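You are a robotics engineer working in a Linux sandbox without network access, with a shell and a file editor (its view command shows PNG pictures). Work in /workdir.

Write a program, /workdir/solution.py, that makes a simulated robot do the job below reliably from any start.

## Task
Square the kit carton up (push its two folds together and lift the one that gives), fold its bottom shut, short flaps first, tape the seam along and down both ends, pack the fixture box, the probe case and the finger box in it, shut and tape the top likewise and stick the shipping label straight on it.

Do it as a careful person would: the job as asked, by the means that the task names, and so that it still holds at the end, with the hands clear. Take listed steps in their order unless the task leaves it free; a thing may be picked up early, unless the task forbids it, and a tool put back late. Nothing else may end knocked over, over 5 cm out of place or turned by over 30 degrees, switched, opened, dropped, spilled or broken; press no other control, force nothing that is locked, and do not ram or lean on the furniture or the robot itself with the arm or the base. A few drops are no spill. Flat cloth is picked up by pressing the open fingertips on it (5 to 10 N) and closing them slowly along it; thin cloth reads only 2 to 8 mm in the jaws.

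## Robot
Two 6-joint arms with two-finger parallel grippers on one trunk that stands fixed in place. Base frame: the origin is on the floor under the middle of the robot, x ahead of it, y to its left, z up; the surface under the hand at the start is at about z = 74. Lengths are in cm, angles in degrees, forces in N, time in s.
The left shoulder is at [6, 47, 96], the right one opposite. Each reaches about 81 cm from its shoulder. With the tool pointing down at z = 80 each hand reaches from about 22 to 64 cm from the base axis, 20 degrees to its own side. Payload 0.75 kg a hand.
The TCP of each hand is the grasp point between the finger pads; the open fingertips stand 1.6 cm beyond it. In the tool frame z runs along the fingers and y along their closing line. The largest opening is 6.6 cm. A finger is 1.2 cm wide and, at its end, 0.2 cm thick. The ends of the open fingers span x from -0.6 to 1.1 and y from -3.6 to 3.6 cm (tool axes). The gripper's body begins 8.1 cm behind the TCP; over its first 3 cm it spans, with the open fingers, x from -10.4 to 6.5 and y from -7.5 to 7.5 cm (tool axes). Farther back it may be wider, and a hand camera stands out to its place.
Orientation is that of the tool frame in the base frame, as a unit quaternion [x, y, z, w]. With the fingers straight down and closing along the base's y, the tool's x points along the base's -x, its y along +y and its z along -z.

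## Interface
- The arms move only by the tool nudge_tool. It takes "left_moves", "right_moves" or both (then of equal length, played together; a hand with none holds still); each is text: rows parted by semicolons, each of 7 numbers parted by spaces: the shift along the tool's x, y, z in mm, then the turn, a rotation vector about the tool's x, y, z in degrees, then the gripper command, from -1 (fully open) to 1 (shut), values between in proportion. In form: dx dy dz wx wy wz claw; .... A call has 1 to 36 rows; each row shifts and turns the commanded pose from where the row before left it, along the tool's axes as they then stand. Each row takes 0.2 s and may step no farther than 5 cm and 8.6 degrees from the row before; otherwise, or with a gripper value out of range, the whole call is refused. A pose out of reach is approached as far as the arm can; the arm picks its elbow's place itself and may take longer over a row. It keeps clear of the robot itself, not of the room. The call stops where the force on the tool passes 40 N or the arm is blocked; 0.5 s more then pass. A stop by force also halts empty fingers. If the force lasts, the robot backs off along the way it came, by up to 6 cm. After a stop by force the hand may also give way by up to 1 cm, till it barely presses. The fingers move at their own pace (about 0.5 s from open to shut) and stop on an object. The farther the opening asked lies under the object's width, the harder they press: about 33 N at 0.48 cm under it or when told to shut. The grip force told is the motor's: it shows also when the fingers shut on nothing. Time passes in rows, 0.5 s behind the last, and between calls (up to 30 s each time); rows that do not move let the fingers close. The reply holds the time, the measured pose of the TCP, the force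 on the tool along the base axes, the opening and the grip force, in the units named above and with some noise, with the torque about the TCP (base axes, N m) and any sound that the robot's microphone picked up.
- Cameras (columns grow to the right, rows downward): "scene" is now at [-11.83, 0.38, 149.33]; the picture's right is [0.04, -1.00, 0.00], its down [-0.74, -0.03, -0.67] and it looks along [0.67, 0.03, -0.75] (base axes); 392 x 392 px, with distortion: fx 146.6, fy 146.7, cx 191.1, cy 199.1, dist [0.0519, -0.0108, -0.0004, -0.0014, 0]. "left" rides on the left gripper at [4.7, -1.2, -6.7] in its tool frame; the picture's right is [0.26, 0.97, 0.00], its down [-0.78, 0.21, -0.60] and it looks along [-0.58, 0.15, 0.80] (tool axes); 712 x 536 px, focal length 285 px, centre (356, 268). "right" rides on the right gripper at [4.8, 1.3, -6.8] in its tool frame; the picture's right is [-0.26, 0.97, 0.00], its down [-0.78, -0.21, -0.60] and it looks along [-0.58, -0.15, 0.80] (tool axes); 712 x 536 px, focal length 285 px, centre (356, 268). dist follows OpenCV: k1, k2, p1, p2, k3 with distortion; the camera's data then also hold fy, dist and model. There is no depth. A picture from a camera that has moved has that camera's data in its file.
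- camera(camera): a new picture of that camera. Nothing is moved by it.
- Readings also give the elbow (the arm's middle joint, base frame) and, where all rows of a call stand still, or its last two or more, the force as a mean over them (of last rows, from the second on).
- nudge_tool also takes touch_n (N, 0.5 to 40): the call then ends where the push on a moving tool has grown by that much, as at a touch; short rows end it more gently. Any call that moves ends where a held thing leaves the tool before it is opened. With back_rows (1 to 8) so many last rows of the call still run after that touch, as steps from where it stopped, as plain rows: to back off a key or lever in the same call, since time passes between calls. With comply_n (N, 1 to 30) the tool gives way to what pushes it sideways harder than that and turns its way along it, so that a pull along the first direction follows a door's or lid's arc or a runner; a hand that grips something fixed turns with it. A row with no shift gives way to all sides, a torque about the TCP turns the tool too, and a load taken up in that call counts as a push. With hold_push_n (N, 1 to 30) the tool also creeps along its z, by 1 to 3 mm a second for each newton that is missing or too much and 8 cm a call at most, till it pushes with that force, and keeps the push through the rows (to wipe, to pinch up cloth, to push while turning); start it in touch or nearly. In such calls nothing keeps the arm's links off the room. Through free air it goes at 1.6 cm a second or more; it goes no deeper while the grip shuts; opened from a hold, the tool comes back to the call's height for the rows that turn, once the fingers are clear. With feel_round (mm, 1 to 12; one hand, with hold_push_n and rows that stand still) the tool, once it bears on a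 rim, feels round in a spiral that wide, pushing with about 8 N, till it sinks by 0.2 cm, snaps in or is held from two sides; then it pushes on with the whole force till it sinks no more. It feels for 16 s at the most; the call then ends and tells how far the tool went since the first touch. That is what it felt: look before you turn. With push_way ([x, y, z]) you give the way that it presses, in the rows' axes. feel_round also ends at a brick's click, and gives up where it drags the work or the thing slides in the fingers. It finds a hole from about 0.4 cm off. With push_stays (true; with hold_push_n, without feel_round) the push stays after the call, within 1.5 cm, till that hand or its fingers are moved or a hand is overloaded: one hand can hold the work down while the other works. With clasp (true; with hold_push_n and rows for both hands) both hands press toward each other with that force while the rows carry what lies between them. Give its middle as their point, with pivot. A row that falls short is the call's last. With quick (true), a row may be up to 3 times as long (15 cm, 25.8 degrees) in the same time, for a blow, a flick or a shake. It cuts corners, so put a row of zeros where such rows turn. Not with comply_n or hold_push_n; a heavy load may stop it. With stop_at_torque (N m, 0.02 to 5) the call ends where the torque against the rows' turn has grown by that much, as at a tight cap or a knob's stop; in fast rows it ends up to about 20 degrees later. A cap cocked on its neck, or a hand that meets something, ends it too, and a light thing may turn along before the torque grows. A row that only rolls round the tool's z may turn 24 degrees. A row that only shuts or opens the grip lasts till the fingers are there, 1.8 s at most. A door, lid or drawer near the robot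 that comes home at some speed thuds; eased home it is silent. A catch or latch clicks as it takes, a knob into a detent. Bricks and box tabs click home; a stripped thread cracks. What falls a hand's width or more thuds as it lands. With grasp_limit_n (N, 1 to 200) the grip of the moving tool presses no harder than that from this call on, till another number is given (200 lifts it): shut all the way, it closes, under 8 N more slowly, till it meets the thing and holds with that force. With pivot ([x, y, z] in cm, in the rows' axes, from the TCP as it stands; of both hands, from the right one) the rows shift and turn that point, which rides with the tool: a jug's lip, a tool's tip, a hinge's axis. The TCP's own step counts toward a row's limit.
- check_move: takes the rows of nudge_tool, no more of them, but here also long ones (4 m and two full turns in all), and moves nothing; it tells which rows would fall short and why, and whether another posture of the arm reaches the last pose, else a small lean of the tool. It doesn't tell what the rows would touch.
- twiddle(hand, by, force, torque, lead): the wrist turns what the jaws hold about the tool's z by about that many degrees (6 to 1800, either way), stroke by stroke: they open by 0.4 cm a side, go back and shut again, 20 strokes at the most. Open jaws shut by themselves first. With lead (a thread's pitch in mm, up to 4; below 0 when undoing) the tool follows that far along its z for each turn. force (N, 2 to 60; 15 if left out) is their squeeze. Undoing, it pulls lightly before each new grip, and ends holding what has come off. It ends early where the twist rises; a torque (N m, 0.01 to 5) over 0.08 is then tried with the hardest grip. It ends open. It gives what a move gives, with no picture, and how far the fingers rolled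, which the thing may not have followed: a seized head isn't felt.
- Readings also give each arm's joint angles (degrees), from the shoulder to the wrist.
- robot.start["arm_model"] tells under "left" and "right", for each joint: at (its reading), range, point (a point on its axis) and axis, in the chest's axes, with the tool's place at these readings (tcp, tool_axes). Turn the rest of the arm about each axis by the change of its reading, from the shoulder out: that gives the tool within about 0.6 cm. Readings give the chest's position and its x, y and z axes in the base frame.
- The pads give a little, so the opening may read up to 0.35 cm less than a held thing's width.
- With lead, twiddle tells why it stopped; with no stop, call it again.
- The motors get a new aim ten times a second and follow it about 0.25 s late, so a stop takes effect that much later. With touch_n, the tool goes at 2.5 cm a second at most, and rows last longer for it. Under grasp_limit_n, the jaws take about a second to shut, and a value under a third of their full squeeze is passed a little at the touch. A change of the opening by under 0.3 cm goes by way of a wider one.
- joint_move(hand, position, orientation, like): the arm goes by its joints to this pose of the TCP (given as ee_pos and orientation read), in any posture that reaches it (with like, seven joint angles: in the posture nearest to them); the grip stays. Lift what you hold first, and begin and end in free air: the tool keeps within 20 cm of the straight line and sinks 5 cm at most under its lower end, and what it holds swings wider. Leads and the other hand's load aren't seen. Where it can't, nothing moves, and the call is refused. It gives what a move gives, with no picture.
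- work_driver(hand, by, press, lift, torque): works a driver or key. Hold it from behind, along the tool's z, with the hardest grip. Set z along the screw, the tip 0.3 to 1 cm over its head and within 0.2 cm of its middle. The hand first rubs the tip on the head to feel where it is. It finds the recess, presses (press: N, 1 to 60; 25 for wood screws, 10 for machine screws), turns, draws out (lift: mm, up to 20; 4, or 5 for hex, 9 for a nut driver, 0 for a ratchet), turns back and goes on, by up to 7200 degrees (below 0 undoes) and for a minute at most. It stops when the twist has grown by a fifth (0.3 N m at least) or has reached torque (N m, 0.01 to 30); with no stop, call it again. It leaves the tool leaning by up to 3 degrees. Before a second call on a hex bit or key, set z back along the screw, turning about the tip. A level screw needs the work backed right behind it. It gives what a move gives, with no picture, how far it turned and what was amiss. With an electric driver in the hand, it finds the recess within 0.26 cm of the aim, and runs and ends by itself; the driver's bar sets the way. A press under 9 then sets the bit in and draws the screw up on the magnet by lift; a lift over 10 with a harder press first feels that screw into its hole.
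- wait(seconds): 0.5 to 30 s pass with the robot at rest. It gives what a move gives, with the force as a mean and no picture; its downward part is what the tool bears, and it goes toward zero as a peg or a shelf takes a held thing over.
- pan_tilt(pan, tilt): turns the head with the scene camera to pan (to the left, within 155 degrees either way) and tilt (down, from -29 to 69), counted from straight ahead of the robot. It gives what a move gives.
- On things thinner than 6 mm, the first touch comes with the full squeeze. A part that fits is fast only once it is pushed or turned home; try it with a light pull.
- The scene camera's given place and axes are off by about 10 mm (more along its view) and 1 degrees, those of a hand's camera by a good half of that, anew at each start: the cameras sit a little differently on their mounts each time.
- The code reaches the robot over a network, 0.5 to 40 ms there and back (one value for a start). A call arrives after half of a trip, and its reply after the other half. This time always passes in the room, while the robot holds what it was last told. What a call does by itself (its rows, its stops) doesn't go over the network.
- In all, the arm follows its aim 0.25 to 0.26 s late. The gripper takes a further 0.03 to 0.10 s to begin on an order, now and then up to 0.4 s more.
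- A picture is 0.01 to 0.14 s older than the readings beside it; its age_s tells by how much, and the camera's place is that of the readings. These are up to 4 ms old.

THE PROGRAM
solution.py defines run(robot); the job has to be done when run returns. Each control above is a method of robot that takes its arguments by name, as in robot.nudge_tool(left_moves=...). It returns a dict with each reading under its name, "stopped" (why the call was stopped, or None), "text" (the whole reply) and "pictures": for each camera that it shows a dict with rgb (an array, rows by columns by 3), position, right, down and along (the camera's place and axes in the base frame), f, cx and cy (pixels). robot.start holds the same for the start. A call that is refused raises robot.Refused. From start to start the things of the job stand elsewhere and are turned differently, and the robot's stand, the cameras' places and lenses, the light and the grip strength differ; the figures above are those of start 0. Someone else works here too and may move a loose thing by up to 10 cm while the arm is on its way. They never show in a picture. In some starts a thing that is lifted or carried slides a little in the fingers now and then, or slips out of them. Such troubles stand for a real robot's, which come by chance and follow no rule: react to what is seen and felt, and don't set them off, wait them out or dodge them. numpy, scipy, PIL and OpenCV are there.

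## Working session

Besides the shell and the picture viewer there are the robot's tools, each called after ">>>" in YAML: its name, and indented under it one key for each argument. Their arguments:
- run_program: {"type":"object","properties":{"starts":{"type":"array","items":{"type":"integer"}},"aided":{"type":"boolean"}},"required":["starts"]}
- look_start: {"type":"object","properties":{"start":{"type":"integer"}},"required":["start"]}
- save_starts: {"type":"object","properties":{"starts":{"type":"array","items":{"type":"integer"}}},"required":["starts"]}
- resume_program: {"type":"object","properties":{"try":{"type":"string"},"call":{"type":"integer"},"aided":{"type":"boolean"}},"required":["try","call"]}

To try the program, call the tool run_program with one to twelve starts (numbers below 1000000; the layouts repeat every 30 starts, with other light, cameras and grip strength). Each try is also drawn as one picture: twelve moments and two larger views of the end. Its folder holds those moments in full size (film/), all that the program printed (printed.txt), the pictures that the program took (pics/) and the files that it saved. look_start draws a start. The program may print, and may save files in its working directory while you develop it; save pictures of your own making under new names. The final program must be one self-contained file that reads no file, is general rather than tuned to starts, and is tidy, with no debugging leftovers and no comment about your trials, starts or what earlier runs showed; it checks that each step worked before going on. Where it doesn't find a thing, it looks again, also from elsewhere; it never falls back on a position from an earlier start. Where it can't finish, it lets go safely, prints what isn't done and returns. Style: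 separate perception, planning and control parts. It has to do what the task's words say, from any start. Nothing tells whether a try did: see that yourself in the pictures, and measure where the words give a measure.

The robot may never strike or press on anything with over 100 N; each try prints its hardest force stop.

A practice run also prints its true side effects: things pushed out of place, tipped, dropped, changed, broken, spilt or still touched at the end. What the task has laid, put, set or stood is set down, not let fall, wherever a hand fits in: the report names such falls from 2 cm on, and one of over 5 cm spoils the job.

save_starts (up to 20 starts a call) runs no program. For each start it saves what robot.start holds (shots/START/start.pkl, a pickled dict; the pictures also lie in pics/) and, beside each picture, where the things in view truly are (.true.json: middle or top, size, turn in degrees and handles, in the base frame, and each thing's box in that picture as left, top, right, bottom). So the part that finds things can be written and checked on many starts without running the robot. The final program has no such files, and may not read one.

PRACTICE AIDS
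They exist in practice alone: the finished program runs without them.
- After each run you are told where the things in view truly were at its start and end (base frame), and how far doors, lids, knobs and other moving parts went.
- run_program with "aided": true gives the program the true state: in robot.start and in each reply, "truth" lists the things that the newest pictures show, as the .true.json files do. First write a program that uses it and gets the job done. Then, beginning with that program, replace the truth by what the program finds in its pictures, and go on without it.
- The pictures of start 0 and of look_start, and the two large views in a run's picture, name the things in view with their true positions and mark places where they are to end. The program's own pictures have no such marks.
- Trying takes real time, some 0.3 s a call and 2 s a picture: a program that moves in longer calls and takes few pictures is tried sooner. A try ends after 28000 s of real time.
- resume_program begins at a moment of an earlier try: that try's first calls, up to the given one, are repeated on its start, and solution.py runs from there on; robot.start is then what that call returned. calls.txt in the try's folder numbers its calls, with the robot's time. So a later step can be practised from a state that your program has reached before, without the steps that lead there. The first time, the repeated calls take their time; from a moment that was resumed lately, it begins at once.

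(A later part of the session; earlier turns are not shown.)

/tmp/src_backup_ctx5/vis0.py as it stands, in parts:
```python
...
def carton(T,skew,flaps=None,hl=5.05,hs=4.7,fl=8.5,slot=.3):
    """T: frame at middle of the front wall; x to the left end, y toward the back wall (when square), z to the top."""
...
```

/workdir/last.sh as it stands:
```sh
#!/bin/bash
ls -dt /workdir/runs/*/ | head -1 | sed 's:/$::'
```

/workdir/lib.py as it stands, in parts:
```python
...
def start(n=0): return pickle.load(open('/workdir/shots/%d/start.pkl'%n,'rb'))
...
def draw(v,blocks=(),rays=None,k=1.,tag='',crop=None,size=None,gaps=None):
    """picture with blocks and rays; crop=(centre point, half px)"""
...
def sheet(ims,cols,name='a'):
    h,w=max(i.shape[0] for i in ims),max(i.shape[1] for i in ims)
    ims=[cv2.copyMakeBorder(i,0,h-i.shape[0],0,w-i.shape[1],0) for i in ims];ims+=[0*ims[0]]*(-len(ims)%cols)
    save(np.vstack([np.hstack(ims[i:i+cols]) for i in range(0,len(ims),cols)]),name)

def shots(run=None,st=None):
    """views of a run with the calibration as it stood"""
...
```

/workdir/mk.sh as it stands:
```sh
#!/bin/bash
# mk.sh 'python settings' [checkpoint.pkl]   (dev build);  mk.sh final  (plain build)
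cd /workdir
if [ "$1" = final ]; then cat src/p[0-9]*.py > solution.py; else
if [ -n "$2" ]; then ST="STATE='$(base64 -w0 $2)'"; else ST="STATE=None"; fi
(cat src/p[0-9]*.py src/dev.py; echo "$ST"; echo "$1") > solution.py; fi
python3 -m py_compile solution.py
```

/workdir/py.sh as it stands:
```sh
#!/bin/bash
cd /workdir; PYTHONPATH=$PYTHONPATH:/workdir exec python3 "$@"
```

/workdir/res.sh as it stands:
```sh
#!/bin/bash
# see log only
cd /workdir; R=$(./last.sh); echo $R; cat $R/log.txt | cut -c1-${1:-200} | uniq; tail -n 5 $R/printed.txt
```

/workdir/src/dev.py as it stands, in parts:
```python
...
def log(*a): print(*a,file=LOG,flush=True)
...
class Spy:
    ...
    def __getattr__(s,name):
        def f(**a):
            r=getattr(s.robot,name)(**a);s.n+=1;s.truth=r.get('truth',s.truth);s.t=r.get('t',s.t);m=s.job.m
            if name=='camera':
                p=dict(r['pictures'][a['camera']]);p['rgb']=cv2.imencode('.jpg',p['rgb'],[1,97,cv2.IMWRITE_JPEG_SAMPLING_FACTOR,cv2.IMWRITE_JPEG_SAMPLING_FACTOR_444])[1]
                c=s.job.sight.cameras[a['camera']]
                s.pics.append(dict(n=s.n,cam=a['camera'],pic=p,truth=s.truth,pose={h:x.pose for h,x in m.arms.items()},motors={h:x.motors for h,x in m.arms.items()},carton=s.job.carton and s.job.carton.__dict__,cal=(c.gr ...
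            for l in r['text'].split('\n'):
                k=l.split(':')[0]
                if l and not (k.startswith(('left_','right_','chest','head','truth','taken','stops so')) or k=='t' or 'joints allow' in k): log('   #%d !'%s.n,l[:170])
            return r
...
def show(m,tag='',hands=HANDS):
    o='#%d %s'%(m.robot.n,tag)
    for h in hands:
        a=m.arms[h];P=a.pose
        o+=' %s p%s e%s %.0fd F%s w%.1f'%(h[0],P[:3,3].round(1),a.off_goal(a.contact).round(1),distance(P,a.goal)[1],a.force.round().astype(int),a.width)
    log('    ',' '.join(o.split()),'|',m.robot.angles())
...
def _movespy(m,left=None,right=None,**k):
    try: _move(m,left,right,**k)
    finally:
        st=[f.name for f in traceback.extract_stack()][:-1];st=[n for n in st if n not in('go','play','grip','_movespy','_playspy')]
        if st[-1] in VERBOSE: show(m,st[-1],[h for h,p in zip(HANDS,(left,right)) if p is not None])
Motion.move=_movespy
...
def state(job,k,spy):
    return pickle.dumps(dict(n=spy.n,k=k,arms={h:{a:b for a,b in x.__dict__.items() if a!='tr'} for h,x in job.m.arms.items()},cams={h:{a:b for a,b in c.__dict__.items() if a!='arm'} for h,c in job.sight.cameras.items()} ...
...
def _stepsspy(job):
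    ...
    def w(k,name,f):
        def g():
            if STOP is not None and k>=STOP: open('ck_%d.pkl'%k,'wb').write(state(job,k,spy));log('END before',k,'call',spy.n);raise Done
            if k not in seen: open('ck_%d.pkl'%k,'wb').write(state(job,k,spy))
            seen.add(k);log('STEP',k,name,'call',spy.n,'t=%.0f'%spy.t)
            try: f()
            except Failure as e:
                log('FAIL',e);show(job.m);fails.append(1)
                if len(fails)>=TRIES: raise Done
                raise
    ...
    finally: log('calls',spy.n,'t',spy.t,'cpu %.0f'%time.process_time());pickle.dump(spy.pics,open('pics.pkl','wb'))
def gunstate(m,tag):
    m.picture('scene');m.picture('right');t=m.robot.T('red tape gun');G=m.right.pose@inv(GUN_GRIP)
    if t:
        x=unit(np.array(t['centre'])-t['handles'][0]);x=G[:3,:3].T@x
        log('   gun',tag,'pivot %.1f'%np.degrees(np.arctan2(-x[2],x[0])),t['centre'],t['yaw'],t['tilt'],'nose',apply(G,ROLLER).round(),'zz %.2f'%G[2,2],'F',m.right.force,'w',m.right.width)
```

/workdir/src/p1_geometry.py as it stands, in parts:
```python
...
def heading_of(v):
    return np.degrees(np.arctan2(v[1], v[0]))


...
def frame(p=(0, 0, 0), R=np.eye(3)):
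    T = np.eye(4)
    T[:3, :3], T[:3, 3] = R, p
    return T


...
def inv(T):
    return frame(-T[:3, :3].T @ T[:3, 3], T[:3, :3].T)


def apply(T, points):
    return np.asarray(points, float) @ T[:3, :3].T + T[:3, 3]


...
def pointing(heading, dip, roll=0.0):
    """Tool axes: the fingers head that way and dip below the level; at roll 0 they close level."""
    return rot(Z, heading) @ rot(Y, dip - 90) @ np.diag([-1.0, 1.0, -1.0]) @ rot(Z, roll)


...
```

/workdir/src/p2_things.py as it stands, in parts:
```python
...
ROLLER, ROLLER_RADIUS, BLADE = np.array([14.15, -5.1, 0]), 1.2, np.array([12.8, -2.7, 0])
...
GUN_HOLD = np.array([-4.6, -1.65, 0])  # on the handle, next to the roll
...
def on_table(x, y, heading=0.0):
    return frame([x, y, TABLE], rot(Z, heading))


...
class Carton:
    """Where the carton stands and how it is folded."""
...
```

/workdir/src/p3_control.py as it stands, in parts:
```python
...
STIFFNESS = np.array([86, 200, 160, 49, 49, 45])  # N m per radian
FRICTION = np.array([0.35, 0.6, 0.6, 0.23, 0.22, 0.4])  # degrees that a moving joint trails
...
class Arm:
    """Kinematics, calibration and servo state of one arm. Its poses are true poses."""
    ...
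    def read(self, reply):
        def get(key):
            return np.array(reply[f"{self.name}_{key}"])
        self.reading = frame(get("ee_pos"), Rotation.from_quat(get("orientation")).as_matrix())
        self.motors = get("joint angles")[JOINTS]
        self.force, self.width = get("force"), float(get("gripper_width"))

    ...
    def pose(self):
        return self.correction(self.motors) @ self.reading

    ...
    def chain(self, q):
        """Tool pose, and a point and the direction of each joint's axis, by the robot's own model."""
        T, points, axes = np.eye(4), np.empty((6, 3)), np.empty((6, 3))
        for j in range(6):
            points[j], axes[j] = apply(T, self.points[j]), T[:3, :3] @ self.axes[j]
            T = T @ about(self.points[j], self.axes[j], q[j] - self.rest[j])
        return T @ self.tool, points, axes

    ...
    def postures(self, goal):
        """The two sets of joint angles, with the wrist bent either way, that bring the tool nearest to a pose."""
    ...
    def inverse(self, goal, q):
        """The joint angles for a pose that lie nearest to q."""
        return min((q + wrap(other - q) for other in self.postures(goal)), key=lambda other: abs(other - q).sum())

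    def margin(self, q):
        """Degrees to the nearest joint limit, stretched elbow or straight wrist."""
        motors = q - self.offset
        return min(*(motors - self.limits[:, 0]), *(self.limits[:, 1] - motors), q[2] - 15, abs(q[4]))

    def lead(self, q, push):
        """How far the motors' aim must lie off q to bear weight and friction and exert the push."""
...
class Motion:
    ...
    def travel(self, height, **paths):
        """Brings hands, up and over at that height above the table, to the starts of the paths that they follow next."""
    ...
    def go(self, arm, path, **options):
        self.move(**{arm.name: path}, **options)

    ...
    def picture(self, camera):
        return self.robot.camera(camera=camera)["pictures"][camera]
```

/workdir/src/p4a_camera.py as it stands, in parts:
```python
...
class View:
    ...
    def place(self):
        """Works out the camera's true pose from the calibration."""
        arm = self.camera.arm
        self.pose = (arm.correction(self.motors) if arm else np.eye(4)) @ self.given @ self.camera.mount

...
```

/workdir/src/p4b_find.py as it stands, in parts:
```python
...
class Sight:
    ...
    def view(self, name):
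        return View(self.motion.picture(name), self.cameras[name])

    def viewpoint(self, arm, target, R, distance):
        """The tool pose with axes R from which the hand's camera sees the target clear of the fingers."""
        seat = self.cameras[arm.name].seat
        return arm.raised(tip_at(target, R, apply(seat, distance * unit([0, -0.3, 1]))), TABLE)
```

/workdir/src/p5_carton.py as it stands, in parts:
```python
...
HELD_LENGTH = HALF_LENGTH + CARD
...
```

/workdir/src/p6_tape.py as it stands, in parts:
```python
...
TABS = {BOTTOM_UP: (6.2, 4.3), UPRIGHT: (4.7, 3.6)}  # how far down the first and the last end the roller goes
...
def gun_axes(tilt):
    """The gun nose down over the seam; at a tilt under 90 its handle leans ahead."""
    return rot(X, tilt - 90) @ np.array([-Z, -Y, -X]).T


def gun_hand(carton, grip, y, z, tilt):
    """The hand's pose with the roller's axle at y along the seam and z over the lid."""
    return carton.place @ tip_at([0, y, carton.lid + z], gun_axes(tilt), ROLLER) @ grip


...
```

```bash
cd /workdir; ./res.sh 200
```

```text
/workdir/runs/062_start1
STEP 4 shut and tape the bottom call 125 t=0
  #130 fit 1 1.00 scene [-0.36 -0.27]
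  #140 fit 1 0.99 (41.2 -8.4) 20.1 t1 sh88 [90 90 92 92] [1 0 0 1] | bb=90 fb=90 lb=92 lw=88 rb=92 [40.5 -8.  87.6]
  #145 see tape gun scene 0.60 [ 60.2 -38.9  76.9] 1 t0 | None
  #150 see tape gun hand 0.68 [ 60.9 -38.8  76.9] 1 t0 | None
     #154 raise_gun r p[ 51. -45.4 82. ] e[ 0. 0. -0.1] 0d F[2 2 3] w2.2 | bb=90 fb=90 lb=92 lw=88 rb=92 [40.5 -8.  87.6]
     #155 raise_gun r p[ 48.7 -43.7 103. ] e[ 0.1 0.2 -0.1] 1d F[ 0 0 -8] w2.2 | bb=90 fb=90 lb=92 lw=88 rb=92 [40.5 -8.  87.6]
     #157 raise_gun r p[ 48. -26.8 114.9] e[0.3 0.3 0.1] 1d F[ 0 0 -8] w2.2 | bb=90 fb=90 lb=92 lw=88 rb=92 [40.5 -8.  87.6]
  held [ 0.58  0.   -0.11] [0.   1.21 0.  ]
  #159 see tape gun hand 0.77 [ 48.1 -26.9 114.2] -58 t91 | ([48.3, -28.7, 110.6], -60.0, 91)
     #160 lay_tape r p[ 46.9 -24.6 106.1] e[-0.3 0. -0.1] 1d F[1 0 0] w2.2 | bb=90 fb=90 lb=92 lw=88 [40.5 -8.  87.6]
     #161 lay_tape r p[ 45.8 -21.6 106.3] e[-0.7 1.4 0.1] 2d F[-2 -7 -4] w2.2 | bb=90 fb=90 lb=92 lw=88 [40.5 -8.  87.6]
     #162 lay_tape r p[ 47.2 -25.1 114.2] e[0.2 0.1 0.3] 1d F[ 1 2 -9] w2.2 | bb=90 fb=90 lb=92 lw=88 [40.5 -8.  87.6]
     #163 lay_tape r p[ 46.7 -23.7 113.6] e[-0.2 0.4 0.1] 1d F[-4 -3 -6] w2.2 | bb=90 fb=90 lb=92 lw=88 [40.5 -8.  87.6]
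   #164 ! heard: rip, rip, rip, rip
     #164 lay_tape r p[ 42.8 -12.6 112.2] e[-0.2 0. -0.6] 1d F[-2 -5 2] w2.2 | bb=90 fb=90 lb=92 lw=88 [40.5 -8.  87.6]
     #165 lay_tape l p[36.9 -0. 96.8] e[-0.3 -0.3 -0.3] 1d F[ 0 1 -4] w6.6 | bb=90 fb=90 lb=92 lw=88 [40.5 -8.  87.6]
     #166 lay_tape l p[44.4 4.7 96.6] e[ 0. 0. -0.] 0d F[-9 5 0] w0.0 | bb=90 fb=90 lb=92 lw=88 [40.5 -8.  87.6]
     #167 lay_tape l p[44.4 4.8 94.2] e[-0. 0.1 0.1] 0d F[ 3 -1 22] w0.0 | bb=90 fb=90 lb=92 lw=88 [40.5 -8.  87.6]
   #168 ! heard: rip, rip, rip, rip, rip
     #169 lay_tape r p[ 34.8 8.4 114.1] e[-0.2 0.5 0.7] 1d F[-1 -9 -5] w2.2 | bb=90 fb=90 lb=92 lw=88 [40.5 -8.  87.6]
   AUDIT #170 arms 2.0 apart
     #170 lay_tape r p[ 33.4 16.4 105.3] e[ 1.3 -1.4 0.4] 3d F[ -3 -14 -4] w2.3 | bb=90 fb=90 lb=92 lw=88 [40.5 -8.  87.6]
   AUDIT #171 arms 2.0 apart
     #171 lay_tape r p[ 34. 15.9 101.9] e[ 1.8 -1.8 -0.4] 3d F[ 2 18 -6] w2.4 | bb=90 fb=90 lb=92 lw=88 [40.5 -8.  87.6]
     #172 lay_tape r p[ 34.7 14.5 103.5] e[ 2.1 -1.8 -0.4] 3d F[ 0 10 -8] w2.4 | bb=90 fb=90 lb=92 lw=88 [40.5 -8.  87.6]
   #173 ! heard: snap
     #173 lay_tape r p[ 35. 13.5 104.4] e[ 2. -1.8 -0.4] 3d F[ 1 16 -7] w2.4 | bb=90 fb=90 lb=92 lw=88 [40.5 -8.  87.6]
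     #174 lay_tape r p[ 35.1 9.2 115.8] e[ 0.5 0.3 -0.4] 1d F[ 2 12 -3] w2.4 | bb=90 fb=90 lb=92 lw=88 [40.5 -8.  87.6]
     #175 lay_tape r p[ 46.2 -21.4 116.4] e[ 0.3 -0.1 0. ] 1d F[ 4 5 -3] w2.2 | bb=90 fb=90 lb=92 lw=88 [40.5 -8.  87.6]
     #176 lay_tape l p[44.6 5. 97.7] e[ 0.2 0.3 -0.5] 1d F[ 0 0 -4] w0.0 | bb=90 fb=90 lb=92 lw=88 [40.5 -8.  87.6]
     #177 return_gun r p[ 48.5 -44.3 102.9] e[ 0.2 0.1 -0.1] 0d F[1 0 0] w2.2 | bb=90 fb=90 lb=92 lw=88 [40.5 -8.  87.6]
     #178 return_gun r p[ 51.1 -45.8 82.2] e[0.4 0.2 0.2] 1d F[-1 1 -8] w2.2 | bb=90 fb=90 lb=92 lw=88 [40.5 -8.  87.6]
     #179 return_gun r p[ 56.4 -41. 77.1] e[ 0.7 -0.5 0.1] 1d F[ 4 1 -2] w2.2 | bb=90 fb=90 lb=92 lw=88 [40.5 -8.  87.6]
     #180 return_gun r p[ 56.3 -40.9 77.1] e[ 0.6 -0.3 0.1] 1d F[-2 0 0] w4.5 | bb=90 fb=90 lb=92 lw=88 [40.5 -8.  87.6]
     #181 return_gun r p[ 56.6 -40.8 85.1] e[ 0.9 -0.3 0.2] 1d F[ 0 0 -3] w4.5 | bb=90 fb=90 lb=92 lw=88 [40.5 -8.  87.6]
  #190 fit 2 0.98 (41.2 -8.2) 20.5 t1 sh88 [89 87 92 92] [ 0 0 -1 1] | bb=90 fb=90 lb=92 lw=88 rb=92 [40.5 -8.  87.6]
  tape [0. 1. 0.]
FAIL the tape doesn't cover the seam and both ends
     #190 l p[ 32.5 7. 114.3] e[0.1 0. 0. ] 1d F[ 4 -5 4] w6.5 r p[ 29.6 -22.3 114.2] e[-0.1 -0.1 -0. ] 0d F[4 3 4] w6.6 | bb=90 fb=90 lb=92 lw=88 rb=92 [40.5 -8.  87.6]
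calls 190 t 375.1 cpu 8
```

```bash
cd /workdir; ./py.sh - <<'E'
from lib import *
V=shots()[-2:]
sheet([draw(v,k=.9,tag=v.n) for v in V],2)
for v in V: print((inv(v.carton.place)@v.pose)[:3,3])
E
```

```text
[-4.32 23.45 45.07]
[-21.06 -12.13  44.95]
```

View /workdir/v/a.png

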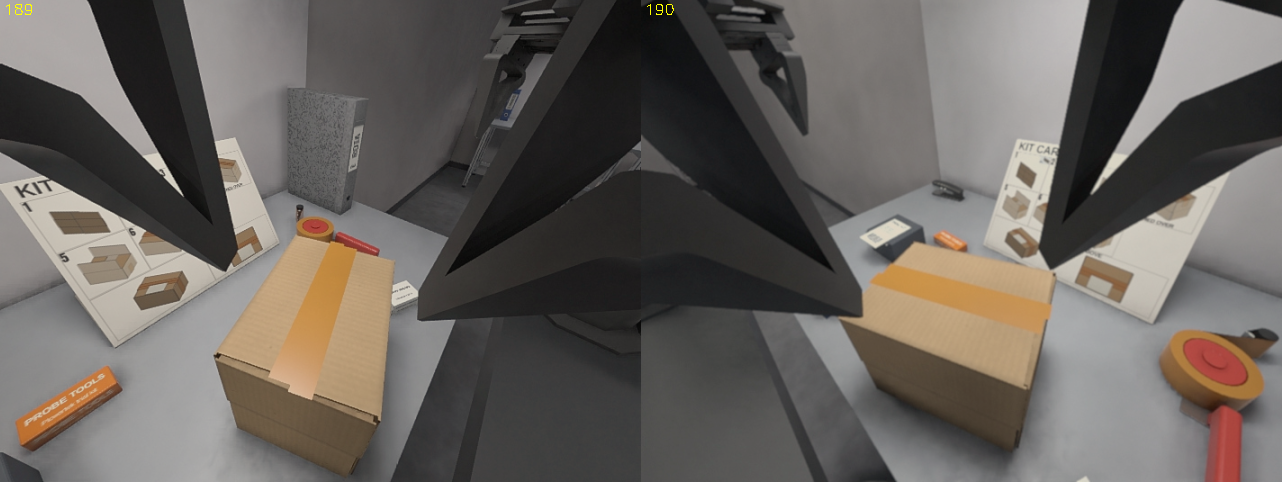

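```bash
cd /workdir; for r in 042 044 046 048 050 054; do echo == $r; grep -n "heard\|tape\|^#.* r p" runs/${r}_start0/log.txt | cut -c1-150 | sed -n 1,200p | grep -B3 -A3 "snap" | tail -n 14; done; sed -n 1,60p src/e20.py
```

```text
== 042
13:#107 r4 r p[ 35.1 14.1 108.7] e[ 0.9 -0.6 0.5] 1d F[ -2 -11 -3] w2.2 | bb=90.3 bt=-0.8 fb=90.3 lb=92.4 lw=87.7 rb=92.4 c[34.2, -10.4, 87.6] y-70 t9
15:   #108 ! heard: rip
16:#108 r5 r p[ 34.6 14.3 103.3] e[ 0.4 -0.3 0.1] 1d F[ 0 6 -2] w2.2 | bb=90.3 bt=-0.8 fb=90.3 lb=92.4 lw=87.7 rb=92.4 c[34.2, -10.4, 87.6] y-70 t90 t
19:   #110 ! heard: snap
20:#110 cut52 r p[ 35.4 12.7 103.9] e[ 0.6 -0.1 -0.5] 1d F[ 0 17 -6] w2.2 | bb=90.3 bt=-0.8 fb=90.3 lb=92.4 lw=87.7 rb=92.4 c[34.2, -10.4, 87.6] y-70 
22:#112 off r p[ 34.1 15.1 105.1] e[0.1 0. 0.7] 1d F[ -2 -12 -4] w2.2 | bb=90.3 bt=-0.8 fb=90.3 lb=92.4 lw=87.7 rb=92.4 c[34.2, -10.4, 87.7] y-70 t90 
24:#114 off r p[ 35.8 11.1 114.9] e[ 0.2 0.2 -0.3] 0d F[ 1 10 -4] w2.2 | bb=90.3 bt=-0.8 fb=90.3 lb=92.4 lw=87.7 rb=92.4 c[34.2, -10.4, 87.7] y-70 t90
== 044
8:   #95 ! heard: rip, rip, rip, rip, rip
10:#96 beyond r p[ 36.4 8.6 113. ] e[-0. 0.1 0.6] 1d F[ -1 -10 -6] w2.2 | bb=90.3 fb=90.3 ft=1.1 lb=92.4 lw=87.7 rb=92.4 c[34.0, -10.5, 87.7] y-70 t90
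12:#97 down l p[45.9 5.5 94.3] e[ 0.1 0.2 -0.1] 1d F[ 0 -1 22] w0.0 r p[34.3 15.5 99.9] e[ 0.6 -0.3 0.3] 1d F[-2 7 -2] w2.2 | bb=90.3 fb=90.3 ft=1.1 l
15:   #102 ! heard: snap
16:#103 taped l p[45.9 5.7 98. ] e[ 0.1 0.3 -0.4] 1d F[ 0 1 -4] w0.0 r p[ 49.5 -27.7 115.2] e[ 0.1 -0.2 -0.1] 0d F[ 6 4 -4] w2.1 | bb=90.3 fb=90.2 ft=
17:#109 back l p[46.1 5.6 98.6] e[0.3 0.3 0.2] 0d F[ 3 -1 0] w0.0 r p[ 48.8 -45.9 85.1] e[ 0.2 -0.3 0.1] 0d F[ 0 1 -5] w4.5 | bb=90.3 fb=90.2 lb=92.3 
19:#125 turn2 l p[46.3 10.8 84.1] e[-0.2 -0.2 -0.2] 0d F[ 9 -4 -4] w6.6 r p[ 46.3 -23. 84.2] e[-0.1 -0. -0.1] 1d F[ 8 2 -4] w6.6 | bb=90.2 fb=90.2 ft=
== 046
== 048
2:   #103 ! heard: rip
7:   #106 ! heard: rip
24:   #121 ! heard: snap
== 050
12:   #97 ! heard: rip
14:   #98 ! heard: rip
15:#98 down l p[45.9 5.5 94.3] e[ 0.1 0.1 -0.1] 1d F[-2 2 21] w0.0 r p[ 34.6 15.9 102. ] e[ 1.2 -0.9 0.1] 2d F[-1 15 -4] w2.3 | bb=90.3 fb=90.3 ft=1.2
18:   #100 ! heard: snap
20:#103 taped l p[45.9 5.7 97.9] e[ 0.1 0.3 -0.4] 1d F[-1 1 -4] w0.0 r p[ 49.5 -27.7 115.2] e[ 0.1 -0.3 -0.1] 0d F[ 5 5 -4] w2.2 | bb=90.3 fb=90.2 ft=
21:#109 back l p[46. 5.7 98.6] e[0.2 0.3 0.2] 0d F[ 2 0 -2] w0.0 r p[ 48.7 -46. 85.2] e[ 0.2 -0.3 0.1] 0d F[-1 1 -4] w4.5 | bb=90.3 fb=90.2 lb=92.3 lw
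23:#126 turn2 l p[46.4 11. 84.2] e[-0.1 0. -0.1] 0d F[ 9 -4 -4] w0.0 r p[ 46.4 -23.1 84.2] e[-0.1 -0. -0.1] 0d F[ 8 2 -4] w6.6 | bb=90.3 fb=90.2 ft=0.
== 054
19:   #261 ! heard: snap, rip
23:   #264 ! heard: rip
28:#268 above r p[ 45.8 -28.1 105.1] e[-0. 0.1 0.4] 1d F[ 0 2 -9] w2.2 | bb=90.0 bt=90.3 ft=90.3 lb=89.8 lt=91.6 lw=87.7 rt=91.8 c[49.0, -8.2, 79.2] y
29:#269 over r p[ 45.4 -26.7 104.6] e[-0.1 0.3 0.1] 0d F[-4 -5 -2] w2.2 | bb=90.0 bt=90.3 ft=90.3 lb=89.8 lt=91.6 lw=87.7 rt=91.8 c[49.0, -8.2, 79.2] 
--
32:   #274 ! heard: rip, rip, rip, rip, rip
33:#275 beyond r p[ 35.2 5.8 104.6] e[-0.4 0.2 0.2] 1d F[ 0 -9 -4] w2.2 | bb=90.0 bt=90.3 ft=90.3 lb=89.8 lt=91.6 lw=87.7 rt=91.8 c[49.0, -8.2, 79.2] 
35:   #276 ! heard: rip
37:   #277 ! heard: rip, snap, rip
38:#277 down l p[44.9 1.9 85.8] e[ 0.1 0.1 -0.2] 1d F[ 0 1 22] w0.0 r p[33.5 13.4 93.9] e[ 0.5 -0.8 -0.1] 2d F[-2 6 -2] w2.3 | bb=90.0 bt=90.2 ft=90.3
40:   #278 ! heard: snap
41:#278 cut 42 r p[34.2 11.9 94.4] e[ 0.8 -0.9 -1.1] 3d F[ 0 18 -9] w2.3 | bb=90.0 bt=90.2 ft=90.3 lb=89.8 lt=91.6 lw=87.7 rt=91.8 c[49.0, -8.2, 79.2]
43:#281 taped l p[44.9 2.1 89.6] e[ 0.1 0.2 -0.4] 1d F[ 6 -4 -3] w0.0 r p[ 44.7 -24.3 107.2] e[ 0.1 0. -0.1] 1d F[ 4 5 -6] w2.2 | bb=90.0 bt=90.2 ft=9
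44:#287 back l p[45. 2.1 90.2] e[0.3 0.2 0.2] 0d F[ 4 -2 -2] w0.0 r p[ 49. -45.5 84.9] e[ 0.1 0.2 -0.1] 1d F[-1 1 -4] w4.5 | bb=90.0 bt=90.2 ft=90.3 l
def run(robot):
    m=begin(robot);L,R=m.left,m.right;m.robot.verbose='gun'
    P,grip,G=[m.extra[k] for k in ('P','grip','G')];H=FLAP+2*LONG_HINGE+CARD
    lay_tape(m,P,grip,H);show(m,'taped');return_gun(m,G,grip);pics(m,'scene');show(m,'back');m.robot.verbose=0
    checkpoint(m,'x',G=G)
    m.travel(104,right=look(m,R,apply(P,[0,-12,17]),80,60,24),left=look(m,L,apply(P,[0,12,17]),-60,60,24));pics(m,"left","right")
    P=true_place(m,P)
    quarter_turn(m,P,13.6,8.85,MIDDLE);show(m,'turn2');pics(m,'scene')
    Q=frame([38,0,74])
    quarter_turn(m,MIDDLE,8.85,5.45,Q);show(m,'turn3');pics(m,'scene')
    checkpoint(m,'y',G=G)
    finish(m)
```

```bash
cd /workdir; python3 - <<'E'
s=open('src/dev.py').read()
a=s.index('def gunstate')
s=s[:a]+'''def est_force(a):
    """force at the contact point, from the servo's deflection"""
    q=a.angles;aimq=a.inverse(a.lean@a.sent,a.goal_angles-a.offset);tau=np.radians(aimq-a.motors-a.lead(q,np.zeros(3)))*STIFFNESS
    T,p,ax=a.chain(q);J=np.cross(ax,apply(T,a.contact)-p)/100;W=1/np.radians(FRICTION)/STIFFNESS
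    return np.linalg.lstsq(J*W[:,None],tau*W,rcond=None)[0]
def gunline(m):
    S=m.robot;t,f,b=S.T('red tape gun'),S.T('kit carton'),S.T('kit carton back wall');a=m.right;c=S.job.carton
    o='F%s w%.2f'%((c.place[:3,:3].T@est_force(a)).round(1),a.width)
    if S.job.gun:
        G=inv(c.place)@a.pose@inv(S.job.gun[1]);o+=' nom%s t%.0f'%((apply(G,ROLLER)-c.lid*Z).round(1),heading_of(-G[1:3,0]))
    if t and f and b:
        mid=(np.array(f['centre'])+b['centre'])/2;P=inv(on_table(*mid[:2],heading_of(c.place[:3,0])));C=apply(P,t['centre']);v=apply(P,t['handles'][0])-C
        tl=heading_of(v[1:])+np.degrees(np.arctan2(1.65,9.25));o+=' true%s t%.0f sw%.0f'%((C+gun_axes(tl)@ROLLER-c.lid*Z-2*v[0]*X*.76).round(1),tl,np.degrees(np.arcsin(v[0]/9.4)))
    return o
_lay=lay_tape
def lay_tape(m,c,g):
    job=m.robot.job;open('ck_t.pkl','wb').write(state(job,job.k,m.robot));log('  CK t call',m.robot.n,'grip %.1f'%m.robot.gf)
    if 'gun' in VERBOSE: m.picture('scene')
    _lay(m,c,g)
'''
s=s.replace("        if st[-1] in VERBOSE: show(","        if 'gun' in VERBOSE and right is not None and m.right.load[0]: log('     #%d'%m.robot.n,gunline(m))\n        elif st[-1] in VERBOSE: show(")
s=s.replace("seen.add(k);log(","seen.add(k);job.k=k;log(").replace("s.t=r.get('t',s.t);","s.t=r.get('t',s.t);s.gf=r.get('right_grasp_force',0) or getattr(s,'gf',0);")
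open('src/dev.py','w').write(s)
E
cat > v/x.py <<'E'
VERBOSE={'gun'};TRIES=1
def return_gun(m,*a):
    c=m.robot.job.carton
    m.go(m.right,gun_hand(c,m.robot.job.gun[1],-18,8,85));_ret(m,*a)
    s=m.robot.job.sight
    m.travel(30,right=s.viewpoint(m.right,apply(c.place,[0,-12,c.lid-2]),pointing(80,55),30),left=s.viewpoint(m.left,apply(c.place,[0,12,c.lid-2]),pointing(-60,55),30));s.view('left');s.view('right');raise Done
E
./mk.sh "_ret=return_gun
$(cat v/x.py)" runs/060_start1/ck_4.pkl
```

```text
(no output)
```

>>> resume_program:
  try: "060_start1"
  call: 125
  aided: true

```text
start 1: the program ran to its end; ended at 376 s after 66 calls; force stops 0; side effects: none; picture: runs/063_start1/film.png
truly, at the start (base frame, cm): kit carton middle [43.0, 3.5, 74.2], turned -90.0 degrees; fixture box middle [30.1, 26.3, 76.2], turned 98.0 degrees; kit carton inside top [38.5, 3.5, 82.8], turned -90.0 degrees; probe case middle [63.9, 19.1, 75.4], turned -93.0 degrees; finger box middle [35.7, -32.4, 75.7], turned -115.0 degrees; shipping label middle [50.7, 30.0, 81.5], turned -88.0 degrees; kit carton back bottom flap middle [33.6, -13.5, 75.2], turned to 0.0 degrees (shut 90.0, open 0.0); kit carton back wall middle [43.0, -13.5, 75.2], turned to 178.0 degrees (shut 90.0, open 0.0); label feeder middle [53.3, 30.1, 77.7], turned -88.0 degrees; kit carton left wall middle [43.0, 7.0, 74.9], turned to 2.0 degrees (shut 90.0, open 0.0); kit carton left bottom flap middle [34.0, 7.0, 74.9], turned to 0.0 degrees (shut 90.0, open 0.0); kit carton front bottom flap middle [33.6, 3.5, 74.2], turned to 0.0 degrees (shut 90.0, open 0.0); kit carton left top flap middle [52.0, 7.0, 74.9], turned to 0.0 degrees (shut 90.0, open 0.0); kit carton back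 top flap middle [52.4, -13.5, 75.2], turned to 0.0 degrees (shut 90.0, open 0.0); kit carton front top flap middle [52.4, 3.5, 74.2], turned to 0.0 degrees (shut 90.0, open 0.0)
truly, at the end (base frame, cm): kit carton middle [32.2, -10.7, 87.6], turned -69.0 degrees; fixture box middle [30.1, 26.3, 76.2], turned 98.0 degrees; kit carton inside top [40.3, -7.7, 92.1], turned -69.0 degrees; probe case middle [63.9, 19.1, 75.4], turned -93.0 degrees; finger box middle [35.7, -32.4, 75.7], turned -115.0 degrees; shipping label middle [50.7, 30.0, 81.5], turned -88.0 degrees; kit carton left wall middle [36.2, 3.4, 87.6], turned to 87.8 degrees (shut 90.0, open 0.0); kit carton right bottom flap middle [43.4, -15.3, 92.2], turned to 91.8 degrees (shut 90.0, open 0.0); kit carton left bottom flap middle [37.5, -0.7, 92.2], turned to 92.0 degrees (shut 90.0, open 0.0); kit carton right wall middle [44.7, -19.4, 87.6], turned to 87.8 degrees (shut 90.0, open 0.0); kit carton front bottom flap middle [36.2, -9.2, 92.7], turned to 90.1 degrees (shut 90.0, open 0.0); kit carton left top flap middle [36.2, 3.4, 78.7], turned to 0.0 degrees (shut 90.0, open 0.0); kit carton right top flap middle [44.7, -19.4, 78.7], turned to -0.0 degrees (shut 90.0, open 0.0); kit carton back bottom flap middle [44.6, -6.7, 92.7], turned to 90.3 degrees (shut 90.0, open 0.0); kit carton back wall middle [48.7, -5.2, 87.6], turned to 92.2 degrees (shut 90.0, open 0.0); red tape gun middle [61.6, -38.7, 76.9], turned 2.0 degrees
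truly, parts that move: kit carton back bottom flap turns from 90 (shut) to 0 (open) degrees: 0 at the start, -1.4 to 90.4 on the way, 90.3 at the end; kit carton back wall turns from 90 (shut) to 0 (open) degrees: 178 at the start, 92.2 to 178 on the way, 92.2 at the end; kit carton left wall turns from 90 (shut) to 0 (open) degrees: 2 at the start, 2 to 87.8 on the way, 87.8 at the end; kit carton left bottom flap turns from 90 (shut) to 0 (open) degrees: 0 at the start, 0 to 92 on the way, 92 at the end; kit carton front bottom flap turns from 90 (shut) to 0 (open) degrees: 0 at the start, -1.4 to 90.3 on the way, 90.1 at the end; kit carton left top flap turns from 90 (shut) to 0 (open) degrees: 0 at the start, 0 to 0 on the way, 0 at the end; kit carton back top flap turns from 90 (shut) to 0 (open) degrees: 0 at the start, -0.8 to 1 on the way, -0.8 at the end; kit carton front top flap turns from 90 (shut) to 0 (open) degrees: 0 at the start, -2.2 to 1.4 on the way, 0 at the end
```

```bash
cd /workdir; ./res.sh 200; ./py.sh - <<'E'
from lib import *
V=shots()[-2:]
sheet([draw(v,tag=v.n,crop=(apply(v.carton.place,[0,12*v.camera.arm.side,16]),130),size=400) for v in V],2)
E
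```

```text
/workdir/runs/063_start1
STEP 4 shut and tape the bottom call 125 t=0
  #131 fit 1 0.96 scene [-0.31 -0.26]
  #140 fit 1 0.98 (41.1 -8.3) 19.7 t1 sh88 [90 90 92 92] [1 0 0 1] | bb=90 bt=-1 fb=90 lb=92 lw=88 rb=92 [40.4 -8.  87.6]
  #145 see tape gun scene 0.59 [ 60.1 -38.8  76.9] 2 t0 | None
  #150 see tape gun hand 0.69 [ 60.9 -38.8  76.9] 1 t0 | None
     #155 F[ 1.2 -0.1 -0.5] w2.18 nom[ 10.  -24.3  13.5] t180 true[  9.8 -18.4  11.7] t173 sw-50
     #157 F[-7.1 -1.3  2.5] w2.18 nom[  0.3 -17.8   3. ] t85 true[  0.8 -18.4   3.2] t84 sw-1
     #158 F[-0.4  0.7  0.2] w2.18 nom[ -0.1 -18.1   2.8] t85 true[  0.6 -18.7   3. ] t84 sw-1
  held [-0.14 -0.   -0.05] [ 0.    1.29 -0.  ]
  #159 see tape gun hand 0.78 [ 47.8 -27.  114.7] -58 t91 | ([48.2, -28.8, 110.4], -62.0, 91)
  CK t call 159 grip 21.0
     #161 F[-0.8 -0.4 -0.9] w2.18 nom[ -0.  -15.5  -6.2] t85 true[  0.1 -16.1  -6.1] t84 sw-0
     #162 F[ 7.3  5.9 -5.5] w2.24 nom[ -0.2 -11.9  -6. ] t86 true[  0.3 -13.7  -6.1] t82 sw-1
     #163 F[ 2.7  1.1 -0.9] w2.18 nom[  0.2 -13.8   2.1] t92 true[  0.5 -14.4   2. ] t91 sw-1
     #164 F[ 1.6  1.1 -0.6] w2.18 nom[ -0.1 -11.2   1.9] t95 true[  0.4 -11.8   1.7] t94 sw-0
   #165 ! heard: rip, rip, rip, rip
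     #165 F[ 0.1  0.9 -5.2] w2.20 nom[0.1 1.1 1.1] t97 true[0.2 1.1 1.1] t98 sw0
   #169 ! heard: rip, rip, rip, rip, rip
     #170 F[-1.9 -1.5  0.7] w2.23 nom[-0.1 14.9  1.9] t71 true[ 0.1 15.2  1.9] t73 sw-1
   AUDIT #171 arms 2.3 apart
     #171 F[ 1.5 -3.1 -0. ] w2.36 nom[ 0.4 12.1 -1.1] t33 true[ 0.4 13.5 -2.9] t41 sw1
   AUDIT #172 arms 2.3 apart
     #172 F[-0.3 -2.8 -0. ] w2.42 nom[ 0.7 11.5 -4.8] t34 true[ 0.8 13.5 -7.1] t45 sw2
     #173 F[-0.6 -2.6  0.1] w2.43 nom[ 1.  11.3 -4.2] t40 true[ 1.  13.7 -6.4] t50 sw2
     #174 F[-1.2 -3.2 -1.1] w2.43 nom[ 1.1 11.3 -3.9] t44 true[ 1.1 13.8 -5.9] t54 sw1
     #175 F[-0.7 -3.5 -0.6] w2.43 nom[ 0.9 11.5 -3.9] t48 true[ 0.9 14.1 -5.6] t58 sw1
   #176 ! heard: snap
     #176 F[ 0.1 -3.2 -1.4] w2.43 nom[ 0.9 11.5 -3.7] t52 true[ 0.9 14.3 -5.2] t62 sw0
     #177 F[-3.7 -2.5  1.8] w2.35 nom[ 0.2 15.1  3.7] t69 true[ 0.5 17.1  3.1] t77 sw-1
     #178 F[ 8.6  2.8 -2.8] w2.19 nom[ -0.1 -12.2   4. ] t85 true[  0.8 -12.4   3.7] t85 sw-2
     #180 F[ 2.9  0.  -1.5] w2.18 nom[ -0.1 -18.    8.2] t85 true[  0.7 -18.3   7.8] t85 sw-2
     #181 F[-4.  -0.3  1.8] w2.18 nom[  9.7 -24.3  13.3] t179 true[ 10.3 -18.2  11.2] t171 sw-50
     #182 F[-6.4  0.9  3.2] w2.18 nom[ 12.6 -27.5  -7.4] t180 true[ 11.5 -20.1  -8.3] t174 sw-47
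calls 191 t 376.2 cpu 8
```

View /workdir/v/a.png

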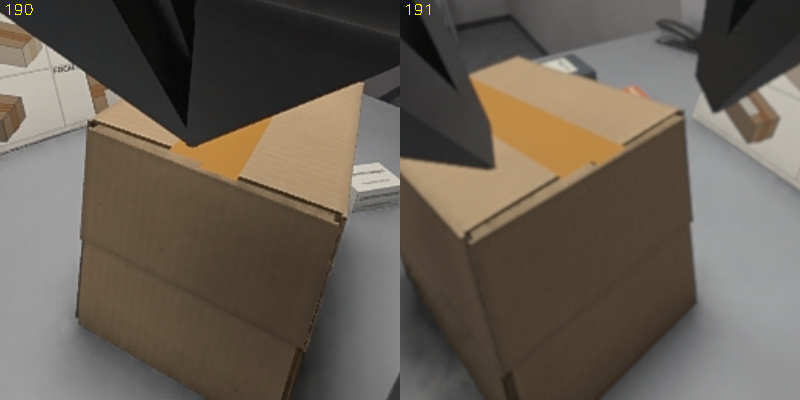

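```bash
cd /workdir; cat > v/f6.py <<'E'
from lib import *
import itertools
from multiprocessing import Pool
st=start(0);A=Arm('right',st)
def marg(P):
    best=-99,0,0
    for q in A.postures(P[0]):
        m=[]
        for i,p in enumerate(P): q=A.inverse(p,q);m.append((A.margin(q),i,q))
        m=min(m,key=lambda x:x[0])
        if m[0]>best[0]: best=m
    return best
def path(c,g,t1,t2):
    f,l=TABS[c.turns];e=HELD_LENGTH+1.2
    K=[(-e-2,-f,t1),(-e+1,-f,t1),(-e,2,t1),(-e+2,1.2,(t1+100)/2),(-6,1.2,105),(0,1.2,95),(6,1.2,90),(e-2,1.2,85),(e+2,1.5,55),(e+1,-1,t2+10),(e+1,-1,t2),(e-1,-l,t2),(e,-l,50)]
    return [gun_hand(c,g,*k) for k in K]
def best(a):
    turns,dip,t1,t2=a;g=frame(GUN_HOLD,pointing(0,dip));o=[]
    for x,y,h in itertools.product((37,40,43,46),(-17,-14,-11,-8),(-10,0,10,20,30,40)):
        m=marg(path(Carton(on_table(x,y,h),turns,88),g,t1,t2));o.append((round(m[0]),(x,y,h),m[1],np.round(m[2]).astype(int).tolist()))
    o.sort(key=lambda r:-r[0]);return a,o[0],[r[:2] for r in o[1:4]]
for r in Pool(2).map(best,[(u,d,*t) for u in (1,3) for d in (90,75,60,105) for t in ((85,34),(145,34),(85,10),(145,10))]): print(*r)
E
export OMP_NUM_THREADS=1 OPENBLAS_NUM_THREADS=1; time ./py.sh v/f6.py
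```

```text
(1, 90, 85, 34) (24, (37, -17, 10), 10, [83, 46, 59, -94, 74, -131]) [(21, (40, -17, 10)), (16, (37, -14, 10)), (16, (37, -11, 20))]
(1, 90, 145, 34) (-4, (37, -14, -10), 8, [75, 65, 11, -89, 86, -139]) [(-4, (37, -14, 0)), (-4, (37, -11, -10)), (-4, (37, -11, 0))]
(1, 90, 85, 10) (7, (37, -17, 10), 10, [84, 63, 39, -93, 75, -158]) [(7, (37, -14, 20)), (6, (40, -17, 10)), (3, (37, -11, 20))]
(1, 90, 145, 10) (-9, (37, -14, -10), 11, [76, 79, 11, -90, 86, -169]) [(-9, (37, -11, -10)), (-9, (37, -11, 0)), (-9, (37, -8, -10))]
(1, 75, 85, 34) (10, (37, -17, 30), 2, [19, -23, 126, 80, 10, 92]) [(10, (37, -14, 20)), (9, (37, -17, 10)), (8, (40, -17, 40))]
(1, 75, 145, 34) (11, (37, -17, 30), 5, [42, -22, 128, -97, 11, -75]) [(11, (37, -14, 30)), (11, (40, -14, 30)), (10, (37, -14, 20))]
(1, 75, 85, 10) (10, (37, -17, 30), 2, [19, -23, 126, 80, 10, 92]) [(8, (40, -17, 40)), (8, (43, -14, 30)), (7, (37, -17, 40))]
(1, 75, 145, 10) (11, (37, -17, 30), 5, [42, -22, 128, -97, 11, -75]) [(11, (37, -14, 30)), (11, (40, -14, 30)), (8, (40, -17, 40))]
(1, 60, 85, 34) (-4, (37, -17, -10), 8, [73, 59, 11, -70, 108, -144]) [(-4, (37, -17, 0)), (-4, (37, -17, 10)), (-4, (37, -14, -10))]
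(1, 60, 145, 34) (-4, (37, -17, -10), 8, [73, 59, 11, -70, 108, -144]) [(-4, (37, -14, -10)), (-4, (37, -14, 10)), (-4, (37, -11, -10))]
(1, 60, 85, 10) (-8, (37, -17, -10), 11, [74, 78, 11, -85, 113, -170]) [(-8, (37, -17, 0)), (-8, (37, -17, 10)), (-8, (37, -17, 20))]
(1, 60, 145, 10) (-8, (37, -17, -10), 11, [74, 78, 11, -85, 113, -170]) [(-8, (37, -14, -10)), (-8, (37, -14, 10)), (-8, (37, -11, -10))]
(1, 105, 85, 34) (22, (37, -14, 10), 0, [39, -3, 153, -153, 78, -19]) [(20, (37, -17, 0)), (19, (40, -17, 0)), (17, (37, -11, 10))]
(1, 105, 145, 34) (13, (40, -17, 0), 0, [5, 22, 162, -162, 102, 57]) [(12, (37, -14, 0)), (12, (37, -11, 10)), (12, (43, -17, 0))]
(1, 105, 85, 10) (15, (37, -17, 10), 0, [31, -6, 156, -160, 77, -15]) [(12, (37, -14, 10)), (11, (40, -14, 10)), (10, (40, -17, 10))]
(1, 105, 145, 10) (8, (37, -17, 0), 10, [78, 62, 41, -99, 65, -154]) [(5, (40, -17, 0)), (2, (37, -14, 10)), (1, (37, -8, 20))]
(3, 90, 85, 34) (17, (37, -17, 10), 10, [83, 53, 62, -97, 75, -120]) [(15, (40, -17, 10)), (12, (37, -11, 20)), (12, (43, -17, 10))]
(3, 90, 145, 34) (-8, (37, -14, 0), 10, [80, 78, 11, -90, 80, -147]) [(-10, (37, -17, -10)), (-10, (37, -14, -10)), (-10, (37, -11, -10))]
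(3, 90, 85, 10) (4, (37, -14, 20), 0, [28, 3, 151, -171, 64, -9]) [(1, (40, -14, 20)), (-2, (37, -17, 10)), (-2, (43, -14, 20))]
(3, 90, 145, 10) (-15, (37, -8, -10), 11, [77, 85, 11, -90, 87, -163]) [(-15, (40, -11, -10)), (-15, (40, -8, -10)), (-15, (43, -11, -10))]
(3, 75, 85, 34) (13, (37, -14, 20), 0, [29, -8, 147, -162, 35, -17]) [(8, (37, -17, 10)), (7, (40, -14, 20)), (6, (40, -17, 10))]
(3, 75, 145, 34) (-8, (37, -11, -10), 11, [76, 78, 11, -82, 99, -147]) [(-8, (37, -8, -10)), (-8, (40, -11, -10)), (-8, (40, -8, -10))]
(3, 75, 85, 10) (-1, (37, -17, 20), 4, [26, -18, 146, -176, 24, 12]) [(-8, (40, -17, 20)), (-13, (37, -14, 20)), (-13, (40, -14, 20))]
(3, 75, 145, 10) (-14, (37, -11, -10), 11, [76, 84, 11, -86, 101, -164]) [(-14, (37, -8, -10)), (-14, (40, -11, -10)), (-14, (40, -8, -10))]
(3, 60, 85, 34) (10, (37, -17, 40), 5, [34, -14, 128, 56, 10, 126]) [(9, (40, -17, 40)), (9, (40, -14, 40)), (9, (43, -14, 40))]
(3, 60, 145, 34) (12, (37, -14, 30), 5, [45, -12, 126, 118, -12, 74]) [(10, (37, -17, 40)), (9, (37, -17, 30)), (9, (37, -11, 30))]
(3, 60, 85, 10) (10, (37, -17, 40), 5, [34, -14, 128, 56, 10, 126]) [(9, (40, -17, 40)), (9, (40, -14, 40)), (9, (43, -14, 40))]
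(3, 60, 145, 10) (10, (37, -17, 40), 5, [34, -14, 128, 56, 10, 126]) [(9, (40, -17, 40)), (9, (40, -14, 40)), (9, (43, -14, 40))]
(3, 105, 85, 34) (16, (37, -14, 10), 10, [82, 54, 66, -114, 68, -110]) [(15, (40, -14, 10)), (14, (37, -17, 10)), (13, (37, -17, 0))]
(3, 105, 145, 34) (9, (37, -11, 10), 10, [82, 61, 52, -111, 66, -117]) [(9, (43, -17, 0)), (8, (40, -11, 10)), (7, (40, -17, 0))]
(3, 105, 85, 10) (10, (37, -17, 10), 11, [82, 60, 69, -115, 67, -125]) [(9, (40, -17, 10)), (7, (37, -11, 20)), (7, (43, -17, 10))]
(3, 105, 145, 10) (3, (37, -14, 10), 0, [5, 43, 152, -172, 114, 58]) [(2, (40, -14, 10)), (0, (43, -14, 10)), (-1, (37, -8, 20))]
real	0m4.868s
user	0m8.884s
sys	0m0.107s
```

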